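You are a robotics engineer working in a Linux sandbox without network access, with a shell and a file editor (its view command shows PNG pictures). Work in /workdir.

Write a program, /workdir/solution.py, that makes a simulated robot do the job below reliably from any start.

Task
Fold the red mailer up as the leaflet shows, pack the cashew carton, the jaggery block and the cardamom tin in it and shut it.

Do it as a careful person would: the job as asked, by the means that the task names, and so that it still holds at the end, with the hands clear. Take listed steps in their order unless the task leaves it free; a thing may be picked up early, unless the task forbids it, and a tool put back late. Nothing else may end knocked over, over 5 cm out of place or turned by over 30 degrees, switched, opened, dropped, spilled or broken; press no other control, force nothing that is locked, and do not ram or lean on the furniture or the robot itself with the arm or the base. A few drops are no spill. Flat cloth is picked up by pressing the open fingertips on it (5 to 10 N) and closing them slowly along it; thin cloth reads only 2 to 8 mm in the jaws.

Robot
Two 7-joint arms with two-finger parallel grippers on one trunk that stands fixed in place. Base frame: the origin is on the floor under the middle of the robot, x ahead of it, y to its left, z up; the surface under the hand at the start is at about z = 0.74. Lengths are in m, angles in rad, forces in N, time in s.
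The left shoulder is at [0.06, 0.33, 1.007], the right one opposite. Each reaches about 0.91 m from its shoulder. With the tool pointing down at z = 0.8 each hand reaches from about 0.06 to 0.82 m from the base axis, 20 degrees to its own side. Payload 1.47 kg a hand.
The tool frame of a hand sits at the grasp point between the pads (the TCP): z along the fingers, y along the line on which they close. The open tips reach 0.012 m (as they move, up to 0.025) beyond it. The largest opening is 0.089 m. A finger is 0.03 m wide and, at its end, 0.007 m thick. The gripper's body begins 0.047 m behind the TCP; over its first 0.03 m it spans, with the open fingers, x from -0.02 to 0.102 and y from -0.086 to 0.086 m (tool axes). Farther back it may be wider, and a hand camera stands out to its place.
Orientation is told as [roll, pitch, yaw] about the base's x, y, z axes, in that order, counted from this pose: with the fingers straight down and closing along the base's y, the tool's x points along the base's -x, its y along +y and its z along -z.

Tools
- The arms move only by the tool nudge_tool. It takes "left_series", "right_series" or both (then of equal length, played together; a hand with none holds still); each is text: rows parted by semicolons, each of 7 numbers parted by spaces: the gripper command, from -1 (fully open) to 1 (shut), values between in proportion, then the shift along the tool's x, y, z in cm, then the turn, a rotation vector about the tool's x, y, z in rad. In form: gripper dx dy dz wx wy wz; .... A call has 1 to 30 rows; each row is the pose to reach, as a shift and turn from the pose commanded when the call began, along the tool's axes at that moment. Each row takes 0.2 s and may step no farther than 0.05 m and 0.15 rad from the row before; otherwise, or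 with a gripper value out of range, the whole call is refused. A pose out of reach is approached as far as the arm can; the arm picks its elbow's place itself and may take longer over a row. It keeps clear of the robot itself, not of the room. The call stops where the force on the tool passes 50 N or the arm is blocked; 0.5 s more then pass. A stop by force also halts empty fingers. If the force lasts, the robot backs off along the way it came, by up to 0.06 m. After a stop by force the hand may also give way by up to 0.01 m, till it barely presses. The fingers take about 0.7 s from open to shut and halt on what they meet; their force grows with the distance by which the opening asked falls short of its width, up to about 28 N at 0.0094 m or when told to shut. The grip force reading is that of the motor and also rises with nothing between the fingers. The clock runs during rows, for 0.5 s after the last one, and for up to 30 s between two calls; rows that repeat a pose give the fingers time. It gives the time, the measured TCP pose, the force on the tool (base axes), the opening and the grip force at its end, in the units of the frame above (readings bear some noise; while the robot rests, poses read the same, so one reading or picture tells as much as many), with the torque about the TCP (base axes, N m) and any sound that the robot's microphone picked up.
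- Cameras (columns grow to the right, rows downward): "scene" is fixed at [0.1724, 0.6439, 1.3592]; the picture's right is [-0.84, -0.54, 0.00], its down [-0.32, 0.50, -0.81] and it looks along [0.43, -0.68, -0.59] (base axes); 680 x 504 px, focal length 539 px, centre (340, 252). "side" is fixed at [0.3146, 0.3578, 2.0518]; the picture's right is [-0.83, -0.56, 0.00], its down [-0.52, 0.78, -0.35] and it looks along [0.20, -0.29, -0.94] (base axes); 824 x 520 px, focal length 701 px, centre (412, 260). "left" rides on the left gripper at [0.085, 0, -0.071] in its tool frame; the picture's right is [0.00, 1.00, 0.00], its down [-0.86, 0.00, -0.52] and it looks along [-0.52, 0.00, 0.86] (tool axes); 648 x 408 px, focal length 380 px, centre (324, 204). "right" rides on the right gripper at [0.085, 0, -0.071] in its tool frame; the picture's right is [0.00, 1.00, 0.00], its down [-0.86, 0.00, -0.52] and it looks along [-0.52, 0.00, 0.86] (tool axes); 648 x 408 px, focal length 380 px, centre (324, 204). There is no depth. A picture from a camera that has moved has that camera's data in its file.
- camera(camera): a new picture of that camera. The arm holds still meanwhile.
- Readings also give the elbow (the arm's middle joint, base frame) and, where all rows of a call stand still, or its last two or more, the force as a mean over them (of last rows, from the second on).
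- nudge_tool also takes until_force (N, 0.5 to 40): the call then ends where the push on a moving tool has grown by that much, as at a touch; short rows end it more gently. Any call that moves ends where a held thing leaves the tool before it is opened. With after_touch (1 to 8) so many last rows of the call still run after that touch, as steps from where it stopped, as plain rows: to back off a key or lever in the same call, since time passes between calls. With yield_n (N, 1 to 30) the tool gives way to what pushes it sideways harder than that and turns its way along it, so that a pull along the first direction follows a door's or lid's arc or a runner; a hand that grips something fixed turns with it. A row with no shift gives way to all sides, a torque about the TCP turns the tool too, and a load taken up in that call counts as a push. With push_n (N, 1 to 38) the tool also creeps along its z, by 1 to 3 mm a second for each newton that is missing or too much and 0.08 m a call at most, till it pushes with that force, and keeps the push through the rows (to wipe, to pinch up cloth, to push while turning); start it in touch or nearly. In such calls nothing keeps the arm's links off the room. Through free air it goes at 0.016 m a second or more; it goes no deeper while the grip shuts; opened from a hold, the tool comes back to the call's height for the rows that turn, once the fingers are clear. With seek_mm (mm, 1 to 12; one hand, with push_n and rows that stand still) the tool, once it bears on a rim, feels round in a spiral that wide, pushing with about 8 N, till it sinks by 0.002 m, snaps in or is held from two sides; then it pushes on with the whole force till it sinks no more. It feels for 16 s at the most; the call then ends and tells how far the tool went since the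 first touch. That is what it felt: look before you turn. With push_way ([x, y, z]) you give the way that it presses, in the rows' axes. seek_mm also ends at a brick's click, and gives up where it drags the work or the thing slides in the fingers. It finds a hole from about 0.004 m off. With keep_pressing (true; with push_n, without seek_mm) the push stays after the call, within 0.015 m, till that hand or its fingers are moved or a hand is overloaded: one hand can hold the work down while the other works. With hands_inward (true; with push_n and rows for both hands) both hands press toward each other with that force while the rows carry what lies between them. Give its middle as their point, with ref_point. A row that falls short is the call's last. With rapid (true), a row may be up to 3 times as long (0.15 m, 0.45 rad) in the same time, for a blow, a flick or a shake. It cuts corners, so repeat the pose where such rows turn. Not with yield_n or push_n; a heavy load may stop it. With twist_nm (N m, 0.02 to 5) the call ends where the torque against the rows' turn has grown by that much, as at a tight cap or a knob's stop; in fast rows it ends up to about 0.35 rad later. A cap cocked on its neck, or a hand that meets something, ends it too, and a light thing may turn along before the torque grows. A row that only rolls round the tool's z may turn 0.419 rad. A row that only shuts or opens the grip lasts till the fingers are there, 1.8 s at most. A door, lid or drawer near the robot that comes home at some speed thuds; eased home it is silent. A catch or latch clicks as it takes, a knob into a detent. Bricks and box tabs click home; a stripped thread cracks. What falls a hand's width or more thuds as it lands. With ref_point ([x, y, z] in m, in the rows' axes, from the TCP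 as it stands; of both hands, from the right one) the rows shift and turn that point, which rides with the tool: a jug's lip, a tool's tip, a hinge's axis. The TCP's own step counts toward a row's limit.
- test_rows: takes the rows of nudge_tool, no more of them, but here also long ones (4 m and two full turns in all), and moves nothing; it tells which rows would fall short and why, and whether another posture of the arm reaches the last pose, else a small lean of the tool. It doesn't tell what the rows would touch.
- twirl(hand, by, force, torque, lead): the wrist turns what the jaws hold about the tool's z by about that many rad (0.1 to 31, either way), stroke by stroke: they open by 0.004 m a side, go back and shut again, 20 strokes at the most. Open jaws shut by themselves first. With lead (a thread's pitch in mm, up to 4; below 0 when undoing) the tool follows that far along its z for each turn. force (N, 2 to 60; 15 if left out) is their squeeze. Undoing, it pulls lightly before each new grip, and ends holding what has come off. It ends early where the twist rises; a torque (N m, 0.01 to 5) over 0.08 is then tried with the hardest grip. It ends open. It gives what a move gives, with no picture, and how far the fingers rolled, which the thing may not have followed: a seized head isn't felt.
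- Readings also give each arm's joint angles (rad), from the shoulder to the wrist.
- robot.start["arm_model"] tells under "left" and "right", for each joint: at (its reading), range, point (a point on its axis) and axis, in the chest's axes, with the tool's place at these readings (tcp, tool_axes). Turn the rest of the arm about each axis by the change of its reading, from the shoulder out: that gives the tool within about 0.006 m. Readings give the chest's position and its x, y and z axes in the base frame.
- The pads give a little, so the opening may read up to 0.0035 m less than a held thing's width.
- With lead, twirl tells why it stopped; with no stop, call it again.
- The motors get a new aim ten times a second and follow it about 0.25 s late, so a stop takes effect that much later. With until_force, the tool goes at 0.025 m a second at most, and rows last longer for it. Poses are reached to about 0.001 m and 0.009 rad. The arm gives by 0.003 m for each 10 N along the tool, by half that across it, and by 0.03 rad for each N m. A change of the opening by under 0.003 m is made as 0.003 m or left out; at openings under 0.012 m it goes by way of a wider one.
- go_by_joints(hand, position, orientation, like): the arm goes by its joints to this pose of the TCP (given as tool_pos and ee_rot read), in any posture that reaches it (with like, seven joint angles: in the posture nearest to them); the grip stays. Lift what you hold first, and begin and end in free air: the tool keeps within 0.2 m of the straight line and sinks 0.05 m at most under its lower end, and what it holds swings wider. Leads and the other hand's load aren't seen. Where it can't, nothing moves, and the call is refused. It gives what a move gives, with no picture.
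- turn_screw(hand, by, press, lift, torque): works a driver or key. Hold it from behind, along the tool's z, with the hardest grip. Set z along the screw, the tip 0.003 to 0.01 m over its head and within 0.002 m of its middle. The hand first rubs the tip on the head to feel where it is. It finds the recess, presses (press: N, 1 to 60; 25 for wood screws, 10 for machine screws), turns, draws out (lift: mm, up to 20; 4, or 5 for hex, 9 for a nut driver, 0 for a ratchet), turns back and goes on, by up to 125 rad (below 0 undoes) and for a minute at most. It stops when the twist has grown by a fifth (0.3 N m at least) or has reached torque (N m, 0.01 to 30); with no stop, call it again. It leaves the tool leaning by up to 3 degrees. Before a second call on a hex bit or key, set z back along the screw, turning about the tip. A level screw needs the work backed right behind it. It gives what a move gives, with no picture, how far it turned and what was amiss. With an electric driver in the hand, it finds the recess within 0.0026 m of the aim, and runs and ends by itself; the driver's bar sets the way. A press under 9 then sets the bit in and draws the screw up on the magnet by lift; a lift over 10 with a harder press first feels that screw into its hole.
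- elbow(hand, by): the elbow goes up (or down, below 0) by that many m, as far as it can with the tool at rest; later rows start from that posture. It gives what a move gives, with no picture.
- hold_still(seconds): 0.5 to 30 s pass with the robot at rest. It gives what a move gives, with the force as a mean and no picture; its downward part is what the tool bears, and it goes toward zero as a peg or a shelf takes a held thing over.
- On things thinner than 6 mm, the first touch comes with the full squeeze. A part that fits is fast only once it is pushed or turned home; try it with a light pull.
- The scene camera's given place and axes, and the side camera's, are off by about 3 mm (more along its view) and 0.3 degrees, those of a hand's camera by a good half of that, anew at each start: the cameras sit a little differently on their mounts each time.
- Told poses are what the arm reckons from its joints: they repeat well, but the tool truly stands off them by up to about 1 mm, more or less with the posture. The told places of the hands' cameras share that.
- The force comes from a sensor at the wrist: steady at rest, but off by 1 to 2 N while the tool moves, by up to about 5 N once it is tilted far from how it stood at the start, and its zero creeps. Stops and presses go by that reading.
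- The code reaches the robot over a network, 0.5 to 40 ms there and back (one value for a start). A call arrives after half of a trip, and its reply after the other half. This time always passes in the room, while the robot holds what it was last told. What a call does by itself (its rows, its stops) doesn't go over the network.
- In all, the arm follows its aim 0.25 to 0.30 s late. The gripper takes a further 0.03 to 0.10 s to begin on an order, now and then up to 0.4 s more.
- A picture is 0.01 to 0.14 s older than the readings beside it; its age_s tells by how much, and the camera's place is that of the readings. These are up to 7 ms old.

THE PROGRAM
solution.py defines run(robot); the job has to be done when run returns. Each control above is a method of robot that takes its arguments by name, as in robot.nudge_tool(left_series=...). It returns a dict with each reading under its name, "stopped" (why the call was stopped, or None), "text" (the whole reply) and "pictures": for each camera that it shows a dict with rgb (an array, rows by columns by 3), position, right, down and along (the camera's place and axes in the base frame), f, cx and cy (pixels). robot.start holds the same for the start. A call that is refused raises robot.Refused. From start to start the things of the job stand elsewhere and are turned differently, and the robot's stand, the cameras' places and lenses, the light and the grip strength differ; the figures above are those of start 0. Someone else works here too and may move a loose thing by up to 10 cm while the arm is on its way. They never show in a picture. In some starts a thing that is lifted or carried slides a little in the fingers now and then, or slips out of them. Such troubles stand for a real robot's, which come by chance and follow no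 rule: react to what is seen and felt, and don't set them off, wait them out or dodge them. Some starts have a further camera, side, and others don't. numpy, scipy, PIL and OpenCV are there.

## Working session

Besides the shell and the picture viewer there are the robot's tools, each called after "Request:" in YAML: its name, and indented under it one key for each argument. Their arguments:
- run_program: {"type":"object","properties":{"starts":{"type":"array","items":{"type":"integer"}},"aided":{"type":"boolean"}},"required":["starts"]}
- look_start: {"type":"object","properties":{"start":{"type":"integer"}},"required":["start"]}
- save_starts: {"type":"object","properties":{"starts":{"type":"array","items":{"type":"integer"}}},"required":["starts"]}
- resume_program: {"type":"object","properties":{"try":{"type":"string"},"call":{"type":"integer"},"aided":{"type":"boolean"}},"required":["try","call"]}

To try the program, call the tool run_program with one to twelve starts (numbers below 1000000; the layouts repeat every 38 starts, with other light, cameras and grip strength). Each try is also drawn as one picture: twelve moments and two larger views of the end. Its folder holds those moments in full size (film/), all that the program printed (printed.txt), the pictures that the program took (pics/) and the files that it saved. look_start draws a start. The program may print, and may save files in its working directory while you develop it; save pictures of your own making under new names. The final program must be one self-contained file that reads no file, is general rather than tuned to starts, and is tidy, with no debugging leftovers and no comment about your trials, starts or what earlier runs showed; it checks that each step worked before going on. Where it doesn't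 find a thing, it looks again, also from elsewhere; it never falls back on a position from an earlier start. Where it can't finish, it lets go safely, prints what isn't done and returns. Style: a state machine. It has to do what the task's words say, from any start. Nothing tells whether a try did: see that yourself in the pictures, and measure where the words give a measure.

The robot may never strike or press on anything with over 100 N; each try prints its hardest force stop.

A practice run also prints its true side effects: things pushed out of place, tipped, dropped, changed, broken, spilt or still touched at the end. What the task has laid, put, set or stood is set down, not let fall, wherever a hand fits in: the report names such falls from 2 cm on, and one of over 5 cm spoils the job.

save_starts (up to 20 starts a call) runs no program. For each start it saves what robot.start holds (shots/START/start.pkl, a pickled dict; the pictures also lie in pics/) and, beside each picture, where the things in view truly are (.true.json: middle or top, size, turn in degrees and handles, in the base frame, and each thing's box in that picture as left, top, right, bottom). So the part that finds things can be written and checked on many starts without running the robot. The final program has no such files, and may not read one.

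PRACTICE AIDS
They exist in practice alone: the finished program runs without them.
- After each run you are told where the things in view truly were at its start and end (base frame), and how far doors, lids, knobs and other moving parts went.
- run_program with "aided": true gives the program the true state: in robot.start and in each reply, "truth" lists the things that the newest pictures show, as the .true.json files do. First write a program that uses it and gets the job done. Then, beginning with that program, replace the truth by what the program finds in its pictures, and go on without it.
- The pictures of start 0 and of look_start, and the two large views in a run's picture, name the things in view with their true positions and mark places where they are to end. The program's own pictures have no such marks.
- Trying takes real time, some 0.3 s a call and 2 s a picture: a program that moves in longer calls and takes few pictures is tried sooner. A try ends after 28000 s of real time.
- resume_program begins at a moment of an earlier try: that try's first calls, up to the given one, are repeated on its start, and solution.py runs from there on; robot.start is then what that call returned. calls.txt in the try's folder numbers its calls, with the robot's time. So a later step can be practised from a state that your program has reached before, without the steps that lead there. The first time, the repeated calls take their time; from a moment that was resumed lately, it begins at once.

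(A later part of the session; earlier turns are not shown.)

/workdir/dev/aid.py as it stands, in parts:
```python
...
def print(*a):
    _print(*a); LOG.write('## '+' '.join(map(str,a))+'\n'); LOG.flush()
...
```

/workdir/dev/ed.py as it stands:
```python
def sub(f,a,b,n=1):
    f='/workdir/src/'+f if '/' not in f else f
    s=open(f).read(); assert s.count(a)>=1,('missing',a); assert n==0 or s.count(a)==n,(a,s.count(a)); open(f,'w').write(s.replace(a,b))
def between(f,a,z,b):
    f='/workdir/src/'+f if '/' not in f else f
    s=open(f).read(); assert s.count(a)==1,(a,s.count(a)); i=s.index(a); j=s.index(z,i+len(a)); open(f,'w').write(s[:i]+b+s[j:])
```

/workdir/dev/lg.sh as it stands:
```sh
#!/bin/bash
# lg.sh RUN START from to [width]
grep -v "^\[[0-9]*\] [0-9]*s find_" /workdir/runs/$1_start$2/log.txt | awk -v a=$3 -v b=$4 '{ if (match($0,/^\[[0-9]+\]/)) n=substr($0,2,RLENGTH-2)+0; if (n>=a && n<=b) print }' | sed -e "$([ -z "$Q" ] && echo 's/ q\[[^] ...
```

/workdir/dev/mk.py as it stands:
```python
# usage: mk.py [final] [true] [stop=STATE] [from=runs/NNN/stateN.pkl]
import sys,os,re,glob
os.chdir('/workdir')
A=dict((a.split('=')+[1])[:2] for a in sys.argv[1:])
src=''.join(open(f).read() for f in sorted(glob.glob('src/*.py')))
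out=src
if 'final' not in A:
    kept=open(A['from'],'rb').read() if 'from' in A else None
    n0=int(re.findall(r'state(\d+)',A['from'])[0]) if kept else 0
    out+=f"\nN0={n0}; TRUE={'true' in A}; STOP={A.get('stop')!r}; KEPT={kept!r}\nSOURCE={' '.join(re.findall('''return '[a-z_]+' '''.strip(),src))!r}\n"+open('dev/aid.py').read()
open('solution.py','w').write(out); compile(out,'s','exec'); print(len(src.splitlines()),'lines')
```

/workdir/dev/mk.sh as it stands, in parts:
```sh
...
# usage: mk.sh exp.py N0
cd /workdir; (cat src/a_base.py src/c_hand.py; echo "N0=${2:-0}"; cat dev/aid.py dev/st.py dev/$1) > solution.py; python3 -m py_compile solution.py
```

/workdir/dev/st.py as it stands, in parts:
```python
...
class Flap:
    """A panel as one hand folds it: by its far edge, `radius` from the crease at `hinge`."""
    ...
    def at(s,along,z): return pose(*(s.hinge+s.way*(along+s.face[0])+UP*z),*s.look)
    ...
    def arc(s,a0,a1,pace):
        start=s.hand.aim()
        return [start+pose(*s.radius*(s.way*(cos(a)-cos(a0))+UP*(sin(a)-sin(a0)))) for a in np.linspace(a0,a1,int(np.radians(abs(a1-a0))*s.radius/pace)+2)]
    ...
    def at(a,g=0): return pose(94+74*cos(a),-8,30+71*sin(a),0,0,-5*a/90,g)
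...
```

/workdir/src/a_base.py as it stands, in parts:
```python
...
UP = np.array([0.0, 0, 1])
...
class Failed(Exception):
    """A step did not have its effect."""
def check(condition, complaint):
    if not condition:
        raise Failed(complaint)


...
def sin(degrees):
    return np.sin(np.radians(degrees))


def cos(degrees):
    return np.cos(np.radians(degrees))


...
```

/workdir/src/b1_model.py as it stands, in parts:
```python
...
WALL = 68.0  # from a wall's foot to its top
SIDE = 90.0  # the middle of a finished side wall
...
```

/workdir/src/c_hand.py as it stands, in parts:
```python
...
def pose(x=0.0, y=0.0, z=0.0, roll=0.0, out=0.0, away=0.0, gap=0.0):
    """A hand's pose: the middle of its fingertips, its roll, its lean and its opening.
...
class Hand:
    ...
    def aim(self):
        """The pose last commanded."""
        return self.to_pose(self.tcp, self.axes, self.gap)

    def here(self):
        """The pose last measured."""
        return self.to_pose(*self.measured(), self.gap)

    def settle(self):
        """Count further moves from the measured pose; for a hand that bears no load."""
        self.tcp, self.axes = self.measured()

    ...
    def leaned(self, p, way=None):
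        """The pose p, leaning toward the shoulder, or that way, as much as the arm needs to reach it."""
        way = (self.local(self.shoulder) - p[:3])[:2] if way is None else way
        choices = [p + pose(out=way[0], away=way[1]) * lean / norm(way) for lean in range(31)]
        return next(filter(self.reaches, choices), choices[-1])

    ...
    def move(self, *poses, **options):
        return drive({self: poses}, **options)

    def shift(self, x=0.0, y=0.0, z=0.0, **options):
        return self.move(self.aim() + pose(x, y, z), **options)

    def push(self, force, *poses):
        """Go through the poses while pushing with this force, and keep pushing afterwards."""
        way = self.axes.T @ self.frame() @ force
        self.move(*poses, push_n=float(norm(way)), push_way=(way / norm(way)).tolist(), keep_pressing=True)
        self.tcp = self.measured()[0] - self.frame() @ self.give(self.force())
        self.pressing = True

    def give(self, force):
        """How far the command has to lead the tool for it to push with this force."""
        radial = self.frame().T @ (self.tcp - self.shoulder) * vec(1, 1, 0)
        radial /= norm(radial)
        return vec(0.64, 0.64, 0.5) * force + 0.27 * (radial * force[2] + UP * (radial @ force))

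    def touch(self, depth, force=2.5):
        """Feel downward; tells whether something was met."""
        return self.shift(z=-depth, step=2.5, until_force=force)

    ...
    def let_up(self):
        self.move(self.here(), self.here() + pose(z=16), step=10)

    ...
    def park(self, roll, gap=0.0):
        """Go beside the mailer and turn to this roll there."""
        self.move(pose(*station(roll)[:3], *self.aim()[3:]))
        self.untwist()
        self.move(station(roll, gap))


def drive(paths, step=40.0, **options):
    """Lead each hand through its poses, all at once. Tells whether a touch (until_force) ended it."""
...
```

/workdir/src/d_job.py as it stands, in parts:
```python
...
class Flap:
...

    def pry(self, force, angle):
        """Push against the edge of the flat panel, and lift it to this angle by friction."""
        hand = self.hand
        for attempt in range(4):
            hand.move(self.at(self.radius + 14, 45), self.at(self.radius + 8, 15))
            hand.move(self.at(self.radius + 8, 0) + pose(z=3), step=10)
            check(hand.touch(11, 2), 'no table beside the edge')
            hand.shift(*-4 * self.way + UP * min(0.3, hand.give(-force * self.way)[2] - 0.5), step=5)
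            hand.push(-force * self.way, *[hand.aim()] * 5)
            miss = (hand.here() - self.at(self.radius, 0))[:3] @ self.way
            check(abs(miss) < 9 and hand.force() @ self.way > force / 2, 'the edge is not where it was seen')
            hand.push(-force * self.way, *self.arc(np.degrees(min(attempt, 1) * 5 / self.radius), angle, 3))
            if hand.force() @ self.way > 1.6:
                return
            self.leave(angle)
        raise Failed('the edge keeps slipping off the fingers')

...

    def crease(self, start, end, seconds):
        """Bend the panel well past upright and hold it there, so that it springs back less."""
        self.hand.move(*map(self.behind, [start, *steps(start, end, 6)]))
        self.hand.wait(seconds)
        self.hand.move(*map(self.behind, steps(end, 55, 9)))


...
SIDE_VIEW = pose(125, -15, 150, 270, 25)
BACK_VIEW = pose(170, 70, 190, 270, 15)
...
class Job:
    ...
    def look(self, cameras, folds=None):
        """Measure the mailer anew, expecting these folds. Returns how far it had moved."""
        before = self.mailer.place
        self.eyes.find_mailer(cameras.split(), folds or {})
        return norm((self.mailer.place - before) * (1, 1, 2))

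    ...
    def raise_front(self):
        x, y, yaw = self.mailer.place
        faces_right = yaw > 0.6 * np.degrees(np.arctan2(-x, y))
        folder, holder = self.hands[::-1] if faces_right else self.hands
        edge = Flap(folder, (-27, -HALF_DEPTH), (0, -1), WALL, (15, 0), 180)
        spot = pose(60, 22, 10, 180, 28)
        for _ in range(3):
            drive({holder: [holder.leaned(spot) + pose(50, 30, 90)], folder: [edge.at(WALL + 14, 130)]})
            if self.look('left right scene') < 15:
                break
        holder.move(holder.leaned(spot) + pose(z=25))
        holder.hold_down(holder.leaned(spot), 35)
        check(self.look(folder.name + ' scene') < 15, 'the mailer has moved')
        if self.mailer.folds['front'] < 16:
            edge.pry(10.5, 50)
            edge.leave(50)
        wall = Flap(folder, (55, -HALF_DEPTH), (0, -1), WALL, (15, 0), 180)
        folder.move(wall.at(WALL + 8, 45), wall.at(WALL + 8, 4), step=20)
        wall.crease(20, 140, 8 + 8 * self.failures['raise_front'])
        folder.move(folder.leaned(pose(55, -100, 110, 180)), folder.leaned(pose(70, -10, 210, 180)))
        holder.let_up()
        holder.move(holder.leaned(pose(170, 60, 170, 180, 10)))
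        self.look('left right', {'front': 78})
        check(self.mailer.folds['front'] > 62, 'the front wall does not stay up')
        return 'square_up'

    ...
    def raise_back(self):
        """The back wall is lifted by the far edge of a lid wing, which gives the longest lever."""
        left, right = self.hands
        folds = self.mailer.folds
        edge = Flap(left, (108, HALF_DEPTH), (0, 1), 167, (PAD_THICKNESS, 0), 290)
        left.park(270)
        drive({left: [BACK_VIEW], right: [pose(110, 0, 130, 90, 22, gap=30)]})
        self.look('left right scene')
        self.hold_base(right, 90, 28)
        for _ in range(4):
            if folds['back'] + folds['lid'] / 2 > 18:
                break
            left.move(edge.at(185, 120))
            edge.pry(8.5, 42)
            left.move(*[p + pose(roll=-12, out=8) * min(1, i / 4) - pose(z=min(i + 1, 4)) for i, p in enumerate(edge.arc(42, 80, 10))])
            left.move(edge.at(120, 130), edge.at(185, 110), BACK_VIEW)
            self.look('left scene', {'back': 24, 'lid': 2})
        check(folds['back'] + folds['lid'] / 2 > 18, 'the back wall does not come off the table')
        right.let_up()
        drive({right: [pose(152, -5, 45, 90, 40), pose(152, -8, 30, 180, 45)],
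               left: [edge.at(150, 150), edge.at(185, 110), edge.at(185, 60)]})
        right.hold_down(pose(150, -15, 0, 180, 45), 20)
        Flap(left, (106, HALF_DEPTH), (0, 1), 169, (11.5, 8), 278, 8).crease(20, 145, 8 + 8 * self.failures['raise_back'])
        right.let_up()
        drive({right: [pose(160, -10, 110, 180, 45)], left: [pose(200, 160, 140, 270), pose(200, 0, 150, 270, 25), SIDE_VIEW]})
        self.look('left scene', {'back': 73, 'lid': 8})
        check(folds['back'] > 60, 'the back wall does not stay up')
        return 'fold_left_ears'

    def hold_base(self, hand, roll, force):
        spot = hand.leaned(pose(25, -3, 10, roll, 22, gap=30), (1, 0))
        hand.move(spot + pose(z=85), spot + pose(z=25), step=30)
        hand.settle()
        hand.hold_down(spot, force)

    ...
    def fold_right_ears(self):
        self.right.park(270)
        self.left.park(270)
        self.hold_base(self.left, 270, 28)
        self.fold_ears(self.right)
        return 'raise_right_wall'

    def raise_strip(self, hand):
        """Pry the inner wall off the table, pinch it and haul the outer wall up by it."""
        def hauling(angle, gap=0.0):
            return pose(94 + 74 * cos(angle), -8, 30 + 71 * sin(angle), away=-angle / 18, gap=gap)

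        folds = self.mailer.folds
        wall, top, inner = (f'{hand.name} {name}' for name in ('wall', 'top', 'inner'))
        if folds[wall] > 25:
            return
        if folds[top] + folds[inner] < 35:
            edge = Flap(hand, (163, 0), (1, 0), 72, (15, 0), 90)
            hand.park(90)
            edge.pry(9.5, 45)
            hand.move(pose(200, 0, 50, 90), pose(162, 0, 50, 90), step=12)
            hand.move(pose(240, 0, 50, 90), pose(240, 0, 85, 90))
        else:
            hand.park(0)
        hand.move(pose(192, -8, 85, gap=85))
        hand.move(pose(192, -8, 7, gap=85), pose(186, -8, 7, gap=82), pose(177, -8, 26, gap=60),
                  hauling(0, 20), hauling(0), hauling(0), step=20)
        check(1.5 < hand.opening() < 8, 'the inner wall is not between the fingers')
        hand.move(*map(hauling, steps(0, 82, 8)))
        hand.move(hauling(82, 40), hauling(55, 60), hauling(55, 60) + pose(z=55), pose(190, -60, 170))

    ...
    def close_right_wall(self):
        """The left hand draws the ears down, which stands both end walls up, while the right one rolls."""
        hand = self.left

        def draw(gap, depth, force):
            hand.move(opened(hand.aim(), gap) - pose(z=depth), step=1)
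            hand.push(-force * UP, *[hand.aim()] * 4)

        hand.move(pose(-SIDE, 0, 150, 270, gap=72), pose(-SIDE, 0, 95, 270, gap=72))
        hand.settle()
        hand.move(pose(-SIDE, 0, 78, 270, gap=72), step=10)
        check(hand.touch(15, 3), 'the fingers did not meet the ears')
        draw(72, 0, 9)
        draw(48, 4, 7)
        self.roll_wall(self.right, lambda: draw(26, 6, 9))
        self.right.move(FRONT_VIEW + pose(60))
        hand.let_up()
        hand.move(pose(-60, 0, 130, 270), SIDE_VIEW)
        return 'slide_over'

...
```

```bash
cd /workdir && dev/lg.sh 044 34 56 200 | grep "push<pry\|##\|s raise_back"; dev/lg.sh 044 23 15 50 | grep "push<pry\|touch"
```

```text
[59] 96s raise_back l[107.6 248.7 120.][290 0 0] F[0.2 -0.1 -0.4] w0.0
[64] 102s push<pry l[108.5 232.1 -0.2][290 0 -1] F[-0.1 6.8 0.4] w0.0
[65] 108s push<pry l[109.1 206.6 84.4][290 0 -1] F[1.4 5.4 1.6] w0.0 B=20 L=14 lW=7
[66] 111s push<pry l[109.4 188. 110.9][290 0 -1] F[1.1 3.6 1.4] w0.0 B=31
[67] 114s raise_back l[107.5 90.8 156.9][278 8 0] F[0. -0.5 -0.3] w0.0 B=10 lW=1
[68] 117s raise_back l[168.1 71.2 189.][270 15 0] F[-0.1 -0.1 -0.1] w0.0 L=7
[71] 119s raise_back l[108.3 251.1 120.6][290 0 0] F[0. -0.6 -0.1] w0.0
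[76] 126s push<pry l[110. 237.7 1.2][290 0 0] F[0.8 7.2 2.3] w0.0 B=8 L=12
[77] 133s push<pry l[109.3 187.6 81.6][290 0 0] F[0.7 0.8 -0.8] w0.0 B=33 L=21 lW=5
[78] 136s push<pry l[109.1 154.1 108.][290 0 0] F[0.7 1. -0.7] w0.0 B=44 L=26 lW=8
[84] 142s push<pry l[108.8 239.4 2.][290 0 -1] F[0.8 7.1 2.4] w0.0 L=12
[85] 149s push<pry l[108.5 189.4 79.8][290 0 0] F[0.9 1.6 0.5] w0.0 B=33 L=20 lW=5
[86] 151s push<pry l[108.2 161.4 103.2][290 0 0] F[0.4 0.9 -0.9] w0.0 B=42 L=24
[92] 158s push<pry l[108. 239. 4.9][290 0 0] F[0.9 7.6 2.8] w0.0 L=12
[93] 164s push<pry l[108.3 186.3 83.2][290 0 0] F[1.4 0.8 -0.1] w0.0 B=34 L=22 lW=5
[94] 167s push<pry l[108.4 156.3 107.1][290 0 0] F[1. 0.9 -0.3] w0.0 B=44
[100] 173s push<pry l[108.4 239.7 4.2][290 0 0] F[0.6 8.7 3.1] w0.0
[101] 180s push<pry l[108. 188.4 82.2][290 0 0] F[1.3 1.1 0.] w0.0 B=34 L=20 lW=4
[102] 182s push<pry l[107.8 158.3 105.5][290 0 0] F[-0.2 1.4 -0.4] w0.0 B=44 L=24 lW=8
## raise_back: the edge keeps slipping off the fingers
## >> raise_back [119] 203s
[122] 210s raise_back l[170.5 70. 191.][270 15 0] F[-0.2 -0.8 -0.4] w0.0 r[113.4 -3.6 163.5][127 18 0] F[-0.2 1.1 0.5] w24.0 tilt14
[123] 212s raise_back l[170.6 70. 191.][270 15 0] F[0.2 -0.6 -0.3] w0.0 r[109.6 -0.2 130.1][90 22 0] F[-0.3 0.4 0.6] w29.9 tilt14 B=14
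[131] 220s raise_back l[110. 250.1 121.1][290 0 0] F[0.2 -0.5 -0.2] w0.0 m[0 -2 0]
[136] 226s push<pry l[107.8 239.3 6.3][290 0 0] F[0.9 8.1 3.2] w0.0 m[0 -2 0] B=11 L=14
[137] 233s push<pry l[107.6 184.5 86.5][290 0 0] F[0.9 1. 0.1] w0.0 m[0 -2 0] B=34 L=20 lW=4
[138] 236s push<pry l[108.1 152.2 112.2][290 0 0] F[0.5 1. -0.6] w0.0 m[0 -2 0] B=46 L=24
[144] 242s push<pry l[108.1 238.6 6.8][290 0 0] F[0.3 7.1 2.9] w0.0 m[0 -2 0] B=11 L=14
[145] 249s push<pry l[108.4 185.2 85.6][290 0 0] F[1.2 1.2 0.4] w0.0 m[0 -2 0] B=34 L=19 lW=4
[146] 251s push<pry l[107.4 155.5 109.2][290 0 0] F[0.2 1.2 0.2] w0.0 m[0 -2 0] B=45 L=23
[152] 258s push<pry l[108.2 240.4 6.5][290 0 0] F[0.8 8.1 3.5] w0.0 m[0 -2 0]
[153] 264s push<pry l[108.3 186.8 84.6][290 0 0] F[0.6 1.7 1.] w0.0 m[0 -2 0] B=33 L=20 lW=4
[154] 267s push<pry l[107.5 160.1 107.6][290 0 0] F[0.4 0.7 -0.8] w0.0 m[0 -2 0] B=43 L=23
[160] 274s push<pry l[108.3 239.4 6.8][291 0 0] F[1. 8.1 3.3] w0.0 m[0 -2 0]
[161] 280s push<pry l[108. 186.9 84.7][290 0 0] F[0.6 0.6 -0.6] w0.0 m[0 -2 0] B=34 L=18
[162] 283s push<pry l[108.1 153.6 109.][290 0 0] F[0.3 1.1 0.1] w0.0 m[0 -2 0] B=44 L=25 lW=6
## raise_back: the edge keeps slipping off the fingers
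## >> raise_back [179] 304s
[182] 311s raise_back l[169.1 68.8 189.4][270 15 0] F[0.3 -0.8 -0.5] w0.0 r[114.1 -4.3 163.3][128 18 0] F[0.6 0.4 0.2] w23.6 tilt15
[183] 312s raise_back l[169.1 68.8 189.4][270 15 0] F[0.1 -0.6 -0.4] w0.0 r[109.7 -0.4 129.8][90 22 0] F[0.6 0.7 0.8] w29.6 tilt15 B=15
[193] 324s raise_back l[107.2 248.6 59.7][290 0 0] F[0.1 -0.5 -0.2] w0.0 r[152.2 -7.8 30.3][180 45 0] F[0.5 1.4 0.6] w0.0 tilt16
[20] 19s touch<pry l[-26.7 -150.4 0.3][180 0 0] F[0.3 0.1 0.1] w0.0 TOUCH
[22] 22s push<pry l[-26.7 -141.8 0.4][179 0 1] F[-1.4 -9.2 3.5] w0.0
[23] 26s push<pry l[-26.2 -66.5 52.4][179 0 0] F[0.3 0. 0.3] w0.0
[27] 30s touch<pry l[-27.3 -150.8 0.1][180 0 0] F[0.4 0.3 0.1] w0.0 TOUCH
[29] 33s push<pry l[-27.5 -141.4 0.4][180 0 1] F[-0.1 -11.6 5.3] w0.0
[30] 37s push<pry l[-27.3 -76.5 47.4][180 0 0] F[0.1 0.2 0.4] w0.0 m[0 1 0]
[34] 41s touch<pry l[-27.7 -150.2 0.1][180 0 0] F[0.2 0.1 0.4] w0.0 TOUCH m[0 1 0]
[36] 43s push<pry l[-27.7 -140.7 0.2][180 0 1] F[0.6 -10.2 4.7] w0.0 m[0 1 0]
[37] 48s push<pry l[-27.5 -84.3 47.4][180 0 0] F[0.2 -0.4 0.3] w0.0 m[0 2 -1] F=3
[41] 52s touch<pry l[-26.9 -150.2 0.2][180 0 0] F[0. -0.2 0.3] w0.0 TOUCH m[0 2 -1]
[43] 54s push<pry l[-27.3 -140.5 -0.1][179 0 1] F[0.4 -11.8 5.7] w0.0 m[0 2 -1]
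[44] 58s push<pry l[-27.6 -119.9 46.9][180 0 0] F[-0.3 -6.9 2.5] w0.0 m[0 2 -1] F=47
```

```bash
cd /workdir && grep -n "72\|def " dev/st.py | sed -n 1,60p | cut -c1-200 | grep -n -i "draw\|72" ; python3 - <<'E'
import sys; sys.path.insert(0,'dev')
from ed import *
sub('/workdir/dev/mk.py',"+open('dev/aid.py').read()","+open('dev/aid.py').read()+(open(A['exp']).read() if 'exp' in A else '')")
E
cat > dev/x1.py <<'E'

def _pry(self,force,angle):
    hand=self.hand; spy=hand.robot
    for force,pace,lean,down in [(10.5,3,0,0),(10.5,7,0,0),(7,3,0,0),(7,7,0,0),(5,7,0,0),(14,7,0,0),(10.5,3,3,0),(10.5,7,3,0),(7,7,3,0),(14,7,3,0),(10.5,7,7,0),(10.5,7,0,-2),(10.5,7,3,-2),(10.5,7,0,4),(10.5,7,3,4),(10.5,7,-2,0)]:
        L=pose(away=lean)
        hand.move(self.at(self.radius + 14, 25), self.at(self.radius + 8, 15)+L)
        hand.move(self.at(self.radius + 8, 0) + pose(z=3)+L, step=10)
        hand.touch(11, 2); z0=hand.here()[2]
        hand.shift(*-4 * self.way + UP * (min(0.3, hand.give(-force * self.way)[2] - 0.5)-down), step=5)
        hand.push(-force * self.way, *[hand.aim()] * 5)
        a,f=hand.here(),hand.force()
        hand.push(-force * self.way, *self.arc(0, 12+down*0.8, pace))
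        b,g=hand.here(),hand.force(); F=spy.A['front']
        print(f'{force} pace{pace} lean{lean} down{down}: z0 {z0:.1f} | y{a[1]:.1f} z{a[2]:.1f} F{f[1]:.1f},{f[2]:.1f} | y{b[1]:.1f} z{b[2]:.1f} F{g[1]:.1f},{g[2]:.1f} ang {F:.1f} slip {b[2]-z0-68*sin(F):.1f}')
        hand.move(self.at(self.radius + 14, 25))
    raise SystemExit
Flap.pry=_pry
E
python3 dev/mk.py true exp=dev/x1.py
```

```text
19:82:    f=Flap(hand,(163,0),(1,0),72,(15,0),(90,0,0))
35:176:    d=42+back*sin(lean); y,z=lid_point(L,72+back*cos(lean),d*sin(w))
952 lines
```

Request:
run_program:
  starts: [23,4]
  aided: true

```text
start 23: the program ran to its end; ended at 133 s after 129 calls; force stops 0; side effects: parcel is still touched; picture: runs/045_start23/film.png
truly, at the start (base frame, m): red mailer middle [0.5, 0.143, 0.741], turned -86.0 degrees; cashew carton middle [0.589, -0.324, 0.758], turned 89.0 degrees; red mailer inside top [0.504, 0.144, 0.743], turned -86.0 degrees; jaggery block middle [0.684, -0.321, 0.758], turned 96.0 degrees; cardamom tin middle [0.494, -0.327, 0.758], turned 92.0 degrees; red mailer front wall middle [0.408, 0.137, 0.741], turned to 0.0 degrees (shut 90.0, open 0.0); goods board middle [0.589, -0.324, 0.744], turned 92.0 degrees; red mailer left front ear middle [0.401, 0.253, 0.741], turned to -0.0 degrees (shut 90.0, open 0.0); red mailer right front ear middle [0.417, 0.021, 0.741], turned to -0.0 degrees (shut 90.0, open 0.0); red mailer left outer wall middle [0.492, 0.271, 0.741], turned to -0.0 degrees (shut 90.0, open 0.0); red mailer right outer wall middle [0.509, 0.016, 0.741], turned to -0.0 degrees (shut 90.0, open 0.0); red mailer back wall middle [0.593, 0.15, 0.741], turned to -0.0 degrees (shut 90.0, open 0.0);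 red mailer left wall top middle [0.489, 0.308, 0.741], turned to 0.0 degrees (shut 90.0, open 0.0); red mailer right wall top middle [0.512, -0.021, 0.741], turned to 0.0 degrees (shut 90.0, open 0.0); red mailer left back ear middle [0.584, 0.266, 0.741], turned to 0.0 degrees (shut 90.0, open 0.0); red mailer right back ear middle [0.6, 0.034, 0.741], turned to 0.0 degrees (shut 90.0, open 0.0)
truly, at the end (base frame, m): red mailer middle [0.504, 0.144, 0.741], turned -87.0 degrees; cashew carton middle [0.589, -0.324, 0.758], turned 89.0 degrees; red mailer inside top [0.508, 0.144, 0.743], turned -87.0 degrees; jaggery block middle [0.684, -0.321, 0.758], turned 96.0 degrees; cardamom tin middle [0.494, -0.327, 0.758], turned 92.0 degrees; red mailer right outer wall middle [0.51, 0.017, 0.742], turned to 0.0 degrees (shut 90.0, open 0.0); red mailer right back ear middle [0.601, 0.033, 0.742], turned to 0.0 degrees (shut 90.0, open 0.0); red mailer front wall middle [0.411, 0.139, 0.742], turned to 0.0 degrees (shut 90.0, open 0.0); red mailer right wall top middle [0.512, -0.02, 0.742], turned to -0.0 degrees (shut 90.0, open 0.0); red mailer back wall middle [0.597, 0.149, 0.742], turned to 0.0 degrees (shut 90.0, open 0.0); red mailer right front ear middle [0.418, 0.023, 0.742], turned to 0.0 degrees (shut 90.0, open 0.0); red mailer right inner wall middle [0.514, -0.057, 0.742], turned to -0.0 degrees (shut 90.0, open 0.0); red mailer left front ear middle [0.406, 0.256, 0.742], turned to 0.0 degrees (shut 90.0, open 0.0); red mailer right lid wing middle [0.694, 0.047, 0.742], turned to 0.0 degrees (shut 90.0, open 0.0); red mailer lid middle [0.688, 0.154, 0.742], turned to -0.0 degrees (shut 90.0, open 0.0); red mailer left outer wall middle [0.497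, 0.272, 0.742], turned to 0.0 degrees (shut 90.0, open 0.0)
truly, parts that move: red mailer front wall turns from 90 (shut) to 0 (open) degrees: 0 at the start, 0 to 9.8 on the way, 0 at the end; red mailer left front ear turns from 90 (shut) to 0 (open) degrees: -0 at the start, -0 to -0 on the way, 0 at the end; red mailer right front ear turns from 90 (shut) to 0 (open) degrees: -0 at the start, -0 to -0 on the way, 0 at the end; red mailer left outer wall turns from 90 (shut) to 0 (open) degrees: -0 at the start, -0 to -0 on the way, 0 at the end; red mailer right outer wall turns from 90 (shut) to 0 (open) degrees: -0 at the start, -0 to -0 on the way, 0 at the end; red mailer back wall turns from 90 (shut) to 0 (open) degrees: -0 at the start, -0 to -0 on the way, 0 at the end; red mailer left wall top turns from 90 (shut) to 0 (open) degrees: 0 at the start, 0 to 0 on the way, 0 at the end; red mailer right wall top turns from 90 (shut) to 0 (open) degrees: 0 at the start, 0 to 0 on the way, -0 at the end
>> survey [0] 0s
>> raise_front [6] 3s
10.5 pace3 lean0 down0: z0 0.0 | y-142.0 z0.2 F-11.8,5.0 | y-140.5 z11.7 F-9.3,-0.8 ang 9.6 slip 0.4
10.5 pace7 lean0 down0: z0 0.1 | y-141.5 z0.2 F-11.9,5.5 | y-140.3 z11.9 F-8.4,-1.1 ang 9.8 slip 0.2
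7 pace3 lean0 down0: z0 0.2 | y-141.2 z0.3 F-8.2,3.1 | y-136.2 z14.4 F-0.4,0.0 ang 0.0 slip 14.2
7 pace7 lean0 down0: z0 0.2 | y-141.2 z0.2 F-7.9,3.7 | y-140.3 z11.8 F-5.3,-1.2 ang 9.4 slip 0.5
5 pace7 lean0 down0: z0 0.0 | y-141.2 z0.3 F-6.2,2.7 | y-137.6 z14.3 F0.0,0.3 ang 0.2 slip 14.1
14 pace7 lean0 down0: z0 0.2 | y-141.0 z0.2 F-14.5,7.2 | y-139.4 z11.0 F-11.4,-0.4 ang 9.0 slip 0.2
10.5 pace3 lean3 down0: z0 1.0 | y-140.3 z0.8 F-11.6,6.3 | y-139.5 z11.8 F-9.8,-0.9 ang 9.1 slip -0.0
10.5 pace7 lean3 down0: z0 0.9 | y-140.0 z1.2 F-10.8,6.0 | y-139.4 z11.9 F-9.9,-1.1 ang 9.3 slip -0.1
7 pace7 lean3 down0: z0 0.9 | y-140.3 z0.8 F-7.3,3.7 | y-139.3 z12.7 F-5.9,-1.0 ang 9.4 slip 0.7
14 pace7 lean3 down0: z0 1.1 | y-140.2 z1.1 F-15.2,7.9 | y-138.8 z11.4 F-14.1,-0.1 ang 8.5 slip 0.2
10.5 pace7 lean7 down0: z0 1.9 | y-139.6 z2.0 F-10.9,4.3 | y-138.5 z13.5 F-9.6,-0.7 ang 9.7 slip 0.2
10.5 pace7 lean0 down-2: z0 0.3 | y-139.5 z1.2 F-11.1,3.5 | y-138.4 z11.8 F-8.9,-1.0 ang 8.9 slip 1.0
10.5 pace7 lean3 down-2: z0 0.8 | y-139.3 z2.0 F-12.3,4.8 | y-138.4 z12.4 F-9.6,-0.9 ang 8.8 slip 1.1
10.5 pace7 lean0 down4: z0 0.0 | y-143.6 z-0.1 F-6.8,11.9 | y-132.6 z13.9 F-0.3,0.1 ang 0.0 slip 13.9
10.5 pace7 lean3 down4: z0 0.9 | y-142.1 z0.9 F-6.4,10.9 | y-132.4 z15.2 F-0.1,-0.1 ang 0.6 slip 13.6
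10.5 pace7 lean-2 down0: z0 0.7 | y-139.2 z0.4 F-11.7,5.8 | y-138.1 z12.2 F-8.5,-0.9 ang 9.8 slip -0.1

start 4: the program ran to its end; ended at 139 s after 129 calls; force stops 0; side effects: parcel is still touched; picture: runs/045_start4/film.png
truly, at the start (base frame, m): red mailer middle [0.604, 0.241, 0.741], turned -49.0 degrees; cashew carton middle [0.692, -0.076, 0.758], turned 73.0 degrees; red mailer inside top [0.607, 0.243, 0.743], turned -49.0 degrees; jaggery block middle [0.784, -0.1, 0.758], turned 80.0 degrees; cardamom tin middle [0.6, -0.052, 0.758], turned 76.0 degrees; red mailer left front ear middle [0.459, 0.269, 0.741], turned to -0.0 degrees (shut 90.0, open 0.0); red mailer front wall middle [0.534, 0.18, 0.741], turned to 0.0 degrees (shut 90.0, open 0.0); red mailer left outer wall middle [0.521, 0.337, 0.741], turned to -0.0 degrees (shut 90.0, open 0.0); red mailer left wall top middle [0.496, 0.365, 0.741], turned to 0.0 degrees (shut 90.0, open 0.0); red mailer left inner wall middle [0.472, 0.393, 0.741], turned to 0.0 degrees (shut 90.0, open 0.0); goods board middle [0.692, -0.076, 0.744], turned 76.0 degrees; red mailer right front ear middle [0.611, 0.093, 0.741], turned to -0.0 degrees (shut 90.0, open 0.0); red mailer left back ear middle [0.597, 0.389, 0.741], turned to 0.0 degrees (shut 90.0, open 0.0); red mailer back wall middle [0.675, 0.302, 0.741], turned to -0.0 degrees (shut 90.0, open 0.0); red mailer right outer wall middle [0.687, 0.144, 0.741], turned to -0.0 degrees (shut 90.0, open 0.0); red mailer right wall top middle [0.712, 0.116, 0.741], turned to 0.0 degrees (shut 90.0, open 0.0)
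truly, at the end (base frame, m): red mailer middle [0.606, 0.243, 0.741], turned -49.0 degrees; cashew carton middle [0.692, -0.076, 0.758], turned 73.0 degrees; red mailer inside top [0.609, 0.246, 0.743], turned -49.0 degrees; jaggery block middle [0.784, -0.1, 0.758], turned 80.0 degrees; cardamom tin middle [0.6, -0.052, 0.758], turned 76.0 degrees; red mailer left outer wall middle [0.522, 0.339, 0.742], turned to 0.0 degrees (shut 90.0, open 0.0); red mailer left back ear middle [0.599, 0.391, 0.742], turned to 0.0 degrees (shut 90.0, open 0.0); red mailer front wall middle [0.536, 0.182, 0.741], turned to 0.0 degrees (shut 90.0, open 0.0); red mailer left wall top middle [0.498, 0.367, 0.742], turned to -0.0 degrees (shut 90.0, open 0.0); red mailer back wall middle [0.676, 0.304, 0.741], turned to 0.0 degrees (shut 90.0, open 0.0); red mailer left front ear middle [0.461, 0.27, 0.742], turned to 0.0 degrees (shut 90.0, open 0.0); red mailer left inner wall middle [0.473, 0.395, 0.742], turned to -0.0 degrees (shut 90.0, open 0.0); red mailer right front ear middle [0.614, 0.095, 0.742], turned to 0.0 degrees (shut 90.0, open 0.0); red mailer left lid wing middle [0.675, 0.445, 0.742], turned to 0.0 degrees (shut 90.0, open 0.0); red mailer lid middle [0.745, 0.364, 0.741], turned to -0.0 degrees (shut 90.0, open 0.0); red mailer right outer wall middle [0.69, 0.147, 0.742], turned to 0.1 degrees (shut 90.0, open 0.0)
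truly, parts that move: red mailer left front ear turns from 90 (shut) to 0 (open) degrees: -0 at the start, -0 to -0 on the way, 0 at the end; red mailer front wall turns from 90 (shut) to 0 (open) degrees: 0 at the start, 0 to 8.7 on the way, 0 at the end; red mailer left outer wall turns from 90 (shut) to 0 (open) degrees: -0 at the start, -0 to -0 on the way, 0 at the end; red mailer left wall top turns from 90 (shut) to 0 (open) degrees: 0 at the start, 0 to 0 on the way, -0 at the end; red mailer left inner wall turns from 90 (shut) to 0 (open) degrees: 0 at the start, 0 to 0 on the way, -0 at the end; red mailer right front ear turns from 90 (shut) to 0 (open) degrees: -0 at the start, -0 to -0 on the way, 0 at the end; red mailer left back ear turns from 90 (shut) to 0 (open) degrees: 0 at the start, 0 to 0 on the way, 0 at the end; red mailer back wall turns from 90 (shut) to 0 (open) degrees: -0 at the start, -0 to -0 on the way, 0 at the end
>> survey [0] 0s
>> raise_front [6] 2s
10.5 pace3 lean0 down0: z0 -0.3 | y-142.0 z-0.1 F-9.3,3.1 | y-141.2 z9.1 F-11.4,-0.1 ang 7.6 slip 0.4
10.5 pace7 lean0 down0: z0 -0.3 | y-141.8 z-0.4 F-8.9,3.8 | y-141.2 z8.8 F-9.3,-0.8 ang 7.6 slip 0.1
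7 pace3 lean0 down0: z0 -0.4 | y-141.8 z-0.5 F-5.9,1.9 | y-141.0 z9.4 F-6.3,-1.6 ang 8.5 slip -0.2
7 pace7 lean0 down0: z0 -0.3 | y-141.8 z-0.6 F-5.6,1.8 | y-141.0 z9.9 F-6.5,-1.8 ang 8.6 slip 0.0
5 pace7 lean0 down0: z0 -0.2 | y-141.6 z-0.4 F-6.3,2.3 | y-137.8 z13.4 F0.1,-0.4 ang 0.4 slip 13.1
14 pace7 lean0 down0: z0 -0.4 | y-139.7 z-0.6 F-10.7,3.9 | y-139.1 z8.1 F-12.0,-0.7 ang 7.2 slip -0.0
10.5 pace3 lean3 down0: z0 0.2 | y-139.7 z0.5 F-9.6,4.1 | y-139.1 z9.3 F-10.9,-1.1 ang 7.5 slip 0.2
10.5 pace7 lean3 down0: z0 0.4 | y-139.5 z0.2 F-8.9,3.3 | y-139.0 z9.9 F-8.7,-1.3 ang 8.1 slip -0.2
7 pace7 lean3 down0: z0 0.1 | y-139.6 z0.6 F-9.4,3.9 | y-138.8 z11.5 F-4.2,-1.9 ang 8.7 slip 1.0
14 pace7 lean3 down0: z0 0.1 | y-139.4 z0.5 F-11.1,5.0 | y-139.0 z8.4 F-12.9,-0.3 ang 6.8 slip 0.2
10.5 pace7 lean7 down0: z0 1.5 | y-139.3 z1.3 F-11.5,4.1 | y-138.8 z11.8 F-9.5,-1.2 ang 8.5 slip 0.2
10.5 pace7 lean0 down-2: z0 -0.7 | y-125.4 z2.4 F-0.9,1.6 | y-116.1 z13.9 F0.8,-0.2 ang 0.0 slip 14.6
10.5 pace7 lean3 down-2: z0 0.3 | y-139.4 z1.4 F-10.5,3.2 | y-138.7 z10.8 F-8.2,-1.1 ang 7.8 slip 1.2
10.5 pace7 lean0 down4: z0 -0.5 | y-139.3 z-0.6 F-8.0,9.0 | y-138.9 z7.8 F-7.4,-1.5 ang 6.8 slip 0.3
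10.5 pace7 lean3 down4: z0 0.4 | y-139.3 z0.2 F-10.4,9.7 | y-138.7 z9.8 F-7.9,-1.1 ang 7.8 slip 0.1
10.5 pace7 lean-2 down0: z0 -0.1 | y-139.0 z0.2 F-11.5,5.1 | y-138.2 z9.9 F-9.0,-1.1 ang 8.0 slip 0.5
```

```bash
cd /workdir && python3 - <<'E'
import sys; sys.path.insert(0,'dev')
from ed import *
H='c_hand.py'; J='d_job.py'
between(J,"    def pry(self, force, angle):","    def crease(",'''    def stroke(self, force, height, angle):
        """Push against the panel's edge, which lies this high, and lift it to this angle by friction."""
        hand, start = self.hand, np.degrees(np.arcsin(height / self.radius))
        along, z = self.radius * cos(start), max(height - 15, 0)
        hand.move(self.at(along + 14, z + 45), self.at(along + 8, z + 15))
        hand.move(self.at(along + 8, z) + pose(z=3), step=10)
        check(height > 15 or hand.touch(11, 2), 'no table beside the edge')
        hand.shift(*-4 * self.way + UP * min(0.3, hand.give(-force * self.way)[2] - 0.5), step=5)
        hand.push(-force * self.way, *[hand.aim()] * 5)
        miss = (hand.here() - self.at(along, 0))[:3] @ self.way
        check(abs(miss) < 9 and hand.force() @ self.way > force / 2, 'the edge is not where it was seen')
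        hand.push(-force * self.way, *self.arc(start, angle, 4))

    def pry(self, angle):
        """Lift the flat panel to this angle, stroke after stroke until the fingers still feel it there."""
        for attempt in range(5):
            self.stroke(13, min(attempt, 1) * 5, angle)
            if self.hand.force() @ self.way > 1.6:
                return
            self.leave(angle)
        raise Failed('the edge keeps slipping off the fingers')

    def leave(self, angle):
        self.hand.shift(*self.way * (24 + self.radius * (1 - cos(angle))))
        self.hand.settle()

''')
sub(J,"edge.pry(10.5, 50)","edge.pry(50)")
sub(J,"edge.pry(9.5, 45)","edge.pry(45)")
sub(J,"holder.leaned(spot), 35)","holder.leaned(spot), 38)")
sub(J,"self.hold_base(self.left, 270, 28)","self.hold_base(self.left, 270, 36)",2)
between(J,"        for _ in range(4):\n            if folds['back']","        right.let_up()\n        drive({right: [pose(152","""        for attempt in range(6):
            height = max(WALL * sin(folds['back']) + 99 * sin(folds['back'] + folds['lid']), 0)
            if height > 52:
                break
            check(attempt < 5, 'the back wall does not come off the table')
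            left.move(edge.at(185, 120))
            edge.stroke(8.5, height, 42)
            if height > 7:
                left.move(*[p + pose(z=-4, roll=-12, out=8) * min(1, i / 4) for i, p in enumerate(edge.arc(42, 80, 10), 1)])
                left.move(edge.at(120, 130))
            left.move(edge.at(185, 110), BACK_VIEW)
            self.look('left scene', {'back': 24 if height > 7 else 8, 'lid': 2})
""")
between(J,"        hand.move(pose(-SIDE, 0, 150, 270, gap=72)","        check(hand.touch(15, 3)","""        self.right.park(15, 65)
        hand.move(pose(SIDE, 0, 150, 270, gap=72), pose(SIDE, 0, 95, 270, gap=72))
        hand.move(pose(SIDE, 0, 78, 270, gap=72), step=10)
""")
sub(J,"hand.move(pose(-60, 0, 130, 270), SIDE_VIEW)","hand.move(pose(SIDE, 0, 130, 270), SIDE_VIEW)")
sub(J,"The left hand draws the ears down","The left hand draws the left ears down")
E
grep -n "close_ends\|def draw\|def ends" -A8 dev/st.py dev/e*.py | head -40 | cut -c1-220; python3 dev/mk.py true && timeout 100 python3 dev/fake.py 4 34
```

```text
960 lines
4 [-241.  604.   41.]->[-270.  510.    0.] bulge -30 [-270.  510.    0.]->[-240.  510.    4.] bulge 0 cas cas jag jag 4
34 [-179.  477.   72.]->[-170.  480.    0.] bulge 0 [-170.  480.    0.]->[-150.  480.    4.] bulge 0 4
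```

Request:
run_program:
  starts: [23,34]
  aided: true

```text
start 23: the program ran to its end; ended at 658 s after 367 calls; force stops 0; side effects: none; picture: runs/046_start23/film.png
truly, at the start (base frame, m): red mailer middle [0.5, 0.143, 0.741], turned -86.0 degrees; cashew carton middle [0.589, -0.324, 0.758], turned 89.0 degrees; red mailer inside top [0.504, 0.144, 0.743], turned -86.0 degrees; jaggery block middle [0.684, -0.321, 0.758], turned 96.0 degrees; cardamom tin middle [0.494, -0.327, 0.758], turned 92.0 degrees; red mailer front wall middle [0.408, 0.137, 0.741], turned to 0.0 degrees (shut 90.0, open 0.0); goods board middle [0.589, -0.324, 0.744], turned 92.0 degrees; red mailer left front ear middle [0.401, 0.253, 0.741], turned to -0.0 degrees (shut 90.0, open 0.0); red mailer right front ear middle [0.417, 0.021, 0.741], turned to -0.0 degrees (shut 90.0, open 0.0); red mailer left outer wall middle [0.492, 0.271, 0.741], turned to -0.0 degrees (shut 90.0, open 0.0); red mailer right outer wall middle [0.509, 0.016, 0.741], turned to -0.0 degrees (shut 90.0, open 0.0); red mailer back wall middle [0.593, 0.15, 0.741], turned to -0.0 degrees (shut 90.0, open 0.0); red mailer left wall top middle [0.489, 0.308, 0.741], turned to 0.0 degrees (shut 90.0, open 0.0); red mailer right wall top middle [0.512, -0.021, 0.741], turned to 0.0 degrees (shut 90.0, open 0.0); red mailer left back ear middle [0.584, 0.266, 0.741], turned to 0.0 degrees (shut 90.0, open 0.0); red mailer right back ear middle [0.6, 0.034, 0.741], turned to 0.0 degrees (shut 90.0, open 0.0)
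truly, at the end (base frame, m): jaggery block middle [0.531, 0.049, 0.753], turned 93.0 degrees; red mailer right wall top middle [0.567, -0.005, 0.81], turned to 83.2 degrees (shut 90.0, open 0.0); red mailer left wall top middle [0.555, 0.175, 0.81], turned to 79.0 degrees (shut 90.0, open 0.0); red mailer right lid wing middle [0.565, 0.003, 0.793], turned to 88.9 degrees (shut 90.0, open 0.0); red mailer right front ear middle [0.534, -0.007, 0.774], turned to 89.5 degrees (shut 90.0, open 0.0); red mailer right outer wall middle [0.567, -0.008, 0.776], turned to 89.6 degrees (shut 90.0, open 0.0); red mailer left lid wing middle [0.554, 0.167, 0.793], turned to 88.9 degrees (shut 90.0, open 0.0); red mailer left outer wall middle [0.554, 0.178, 0.776], turned to 89.7 degrees (shut 90.0, open 0.0); red mailer right inner wall middle [0.567, -0.001, 0.777], turned to 96.2 degrees (shut 90.0, open 0.0); red mailer left inner wall middle [0.555, 0.171, 0.777], turned to 100.3 degrees (shut 90.0, open 0.0); red mailer lid middle [0.564, 0.085, 0.818], turned to 82.4 degrees (shut 90.0, open 0.0); goods board middle [0.589, -0.324, 0.744], turned 92.0 degrees; red mailer tuck flap middle [0.506, 0.081, 0.795], turned to 96.2 degrees (shut 90.0, open 0.0); red mailer front wall middle [0.502, 0.081, 0.775], turned to 90.1 degrees (shut 90.0, open 0.0); red mailer back wall middle [0.62, 0.089, 0.776], turned to 89.4 degrees (shut 90.0, open 0.0); blue napkin middle [0.742, 0.469, 0.754], its own corners [[0.764, 0.5, 0.741], [0.817, 0.448, 0.742], [0.79, 0.417, 0.749], [0.65, 0.552, 0.741]], 33% lying open
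truly, parts that move: red mailer front wall turns from 90 (shut) to 0 (open) degrees: 0 at the start, 0 to 136.9 on the way, 90.1 at the end; red mailer left front ear turns from 90 (shut) to 0 (open) degrees: -0 at the start, -4.4 to 152.5 on the way, 89.5 at the end; red mailer right front ear turns from 90 (shut) to 0 (open) degrees: -0 at the start, -4.4 to 153.1 on the way, 89.5 at the end; red mailer left outer wall turns from 90 (shut) to 0 (open) degrees: -0 at the start, -0 to 90.5 on the way, 89.7 at the end; red mailer right outer wall turns from 90 (shut) to 0 (open) degrees: -0 at the start, -0.3 to 90.4 on the way, 89.6 at the end; red mailer back wall turns from 90 (shut) to 0 (open) degrees: -0 at the start, -0 to 91.1 on the way, 89.4 at the end; red mailer left wall top turns from 90 (shut) to 0 (open) degrees: 0 at the start, -2.8 to 80.5 on the way, 79 at the end; red mailer right wall top turns from 90 (shut) to 0 (open) degrees: 0 at the start, -2.7 to 86.7 on the way, 83.2 at the end
>> survey [0] 0s
>> raise_front [6] 4s
>> square_up [41] 60s
>> raise_back [47] 74s
>> fold_left_ears [94] 160s
>> fold_right_ears [114] 200s
>> raise_right_wall [133] 242s
>> close_right_wall [154] 278s
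>> slide_over [184] 348s
>> raise_left_wall [192] 360s
>> pack [226] 416s
>> pack [245] 450s
>> pack [263] 476s
>> pack [281] 501s
>> fold_lid [281] 501s
>> shut_lid [301] 556s
shut_lid: the lid is not down
>> shut_lid [325] 589s
shut_lid: the lid is not down
>> shut_lid [350] 628s
shut_lid: the lid is not down
Not done: the mailer is not shut
end F=90 B=89 lfe=90 lbe=90 lO=90 lT=79 lI=100 rfe=90 rO=90 rI=96 rT=83 L=82 rbe=90 rW=89 lW=89 K=96

start 34: the program ran to its end; ended at 478 s after 254 calls; force stops 1, the hardest at 55 N; side effects: none; picture: runs/046_start34/film.png
truly, at the start (base frame, m): red mailer middle [0.477, 0.179, 0.741], turned -17.0 degrees; cashew carton middle [0.581, -0.226, 0.758], turned 168.0 degrees; red mailer inside top [0.478, 0.183, 0.743], turned -17.0 degrees; jaggery block middle [0.595, -0.132, 0.758], turned 175.0 degrees; cardamom tin middle [0.567, -0.32, 0.758], turned 171.0 degrees; red mailer front wall middle [0.449, 0.09, 0.741], turned to 0.0 degrees (shut 90.0, open 0.0); red mailer left outer wall middle [0.355, 0.217, 0.741], turned to -0.0 degrees (shut 90.0, open 0.0); red mailer left front ear middle [0.338, 0.126, 0.741], turned to -0.0 degrees (shut 90.0, open 0.0); red mailer back wall middle [0.505, 0.268, 0.741], turned to -0.0 degrees (shut 90.0, open 0.0); red mailer left wall top middle [0.32, 0.228, 0.741], turned to -0.0 degrees (shut 90.0, open 0.0); red mailer left back ear middle [0.393, 0.301, 0.741], turned to 0.0 degrees (shut 90.0, open 0.0); red mailer left inner wall middle [0.285, 0.239, 0.741], turned to -0.0 degrees (shut 90.0, open 0.0); red mailer right outer wall middle [0.598, 0.14, 0.741], turned to -0.0 degrees (shut 90.0, open 0.0); red mailer right front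 ear middle [0.56, 0.056, 0.741], turned to -0.0 degrees (shut 90.0, open 0.0); goods board middle [0.581, -0.226, 0.744], turned 171.0 degrees; red mailer right back ear middle [0.615, 0.231, 0.741], turned to 0.0 degrees (shut 90.0, open 0.0)
truly, at the end (base frame, m): red mailer middle [0.49, 0.166, 0.741], turned -84.0 degrees; cashew carton middle [0.581, -0.226, 0.758], turned 168.0 degrees; red mailer inside top [0.494, 0.166, 0.743], turned -84.0 degrees; jaggery block middle [0.595, -0.132, 0.758], turned 175.0 degrees; cardamom tin middle [0.567, -0.32, 0.758], turned 171.0 degrees; red mailer right wall top middle [0.504, 0.031, 0.798], turned to 52.4 degrees (shut 90.0, open 0.0); red mailer right inner wall middle [0.501, 0.058, 0.821], turned to 38.9 degrees (shut 90.0, open 0.0); red mailer right outer wall middle [0.502, 0.051, 0.768], turned to 50.8 degrees (shut 90.0, open 0.0); red mailer right front ear middle [0.462, 0.072, 0.778], turned to 88.9 degrees (shut 90.0, open 0.0); red mailer right lid wing middle [0.583, 0.068, 0.865], turned to -0.0 degrees (shut 90.0, open 0.0); red mailer left inner wall middle [0.469, 0.366, 0.743], turned to -0.0 degrees (shut 90.0, open 0.0); red mailer left lid wing middle [0.562, 0.281, 0.865], turned to -1.4 degrees (shut 90.0, open 0.0); red mailer left wall top middle [0.473, 0.33, 0.742], turned to 0.0 degrees (shut 90.0, open 0.0); red mailer right back ear middle [0.538, 0.079, 0.778], turned to 86.3 degrees (shut 90.0, open 0.0); red mailer left front ear middle [0.443, 0.253, 0.778], turned to 85.4 degrees (shut 90.0, open 0.0); red mailer left outer wall middle [0.477, 0.293, 0.742], turned to 0.6 degrees (shut 90.0, open 0.0)
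truly, parts that move: red mailer front wall turns from 90 (shut) to 0 (open) degrees: 0 at the start, 0 to 137.9 on the way, 81.7 at the end; red mailer left outer wall turns from 90 (shut) to 0 (open) degrees: -0 at the start, -0 to 1.8 on the way, 0.6 at the end; red mailer left front ear turns from 90 (shut) to 0 (open) degrees: -0 at the start, -6.1 to 153.2 on the way, 85.4 at the end; red mailer back wall turns from 90 (shut) to 0 (open) degrees: -0 at the start, -0 to 89.8 on the way, 79.7 at the end; red mailer left wall top turns from 90 (shut) to 0 (open) degrees: -0 at the start, -0 to -0 on the way, 0 at the end; red mailer left back ear turns from 90 (shut) to 0 (open) degrees: 0 at the start, -6.8 to 148.5 on the way, 81.5 at the end; red mailer left inner wall turns from 90 (shut) to 0 (open) degrees: -0 at the start, -0 to -0 on the way, -0 at the end; red mailer right outer wall turns from 90 (shut) to 0 (open) degrees: -0 at the start, -0.3 to 90.4 on the way, 50.8 at the end
>> survey [0] 0s
>> raise_front [6] 3s
>> square_up [34] 51s
>> raise_back [40] 64s
>> fold_left_ears [87] 152s
>> fold_right_ears [107] 195s
>> raise_right_wall [126] 242s
>> close_right_wall [147] 279s
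close_right_wall: the tabs of the right wall did not click home
>> close_right_wall [190] 357s
close_right_wall: a move was stopped: stopped in row 8 (right hand): the force on the tool passed its limit at 55 N (the readings are from after the stop); the commanded pose is now the measured one
>> close_right_wall [219] 414s
close_right_wall: the tabs of the right wall did not click home
Not done: the mailer is not folded, packed or shut
end F=82 B=81 L=-1 lfe=85 lbe=82 lO=1 lT=0 lI=-0 lW=-1 rO=51 rfe=89 rbe=86 rT=52 K=-0 rI=39 rW=-0
```

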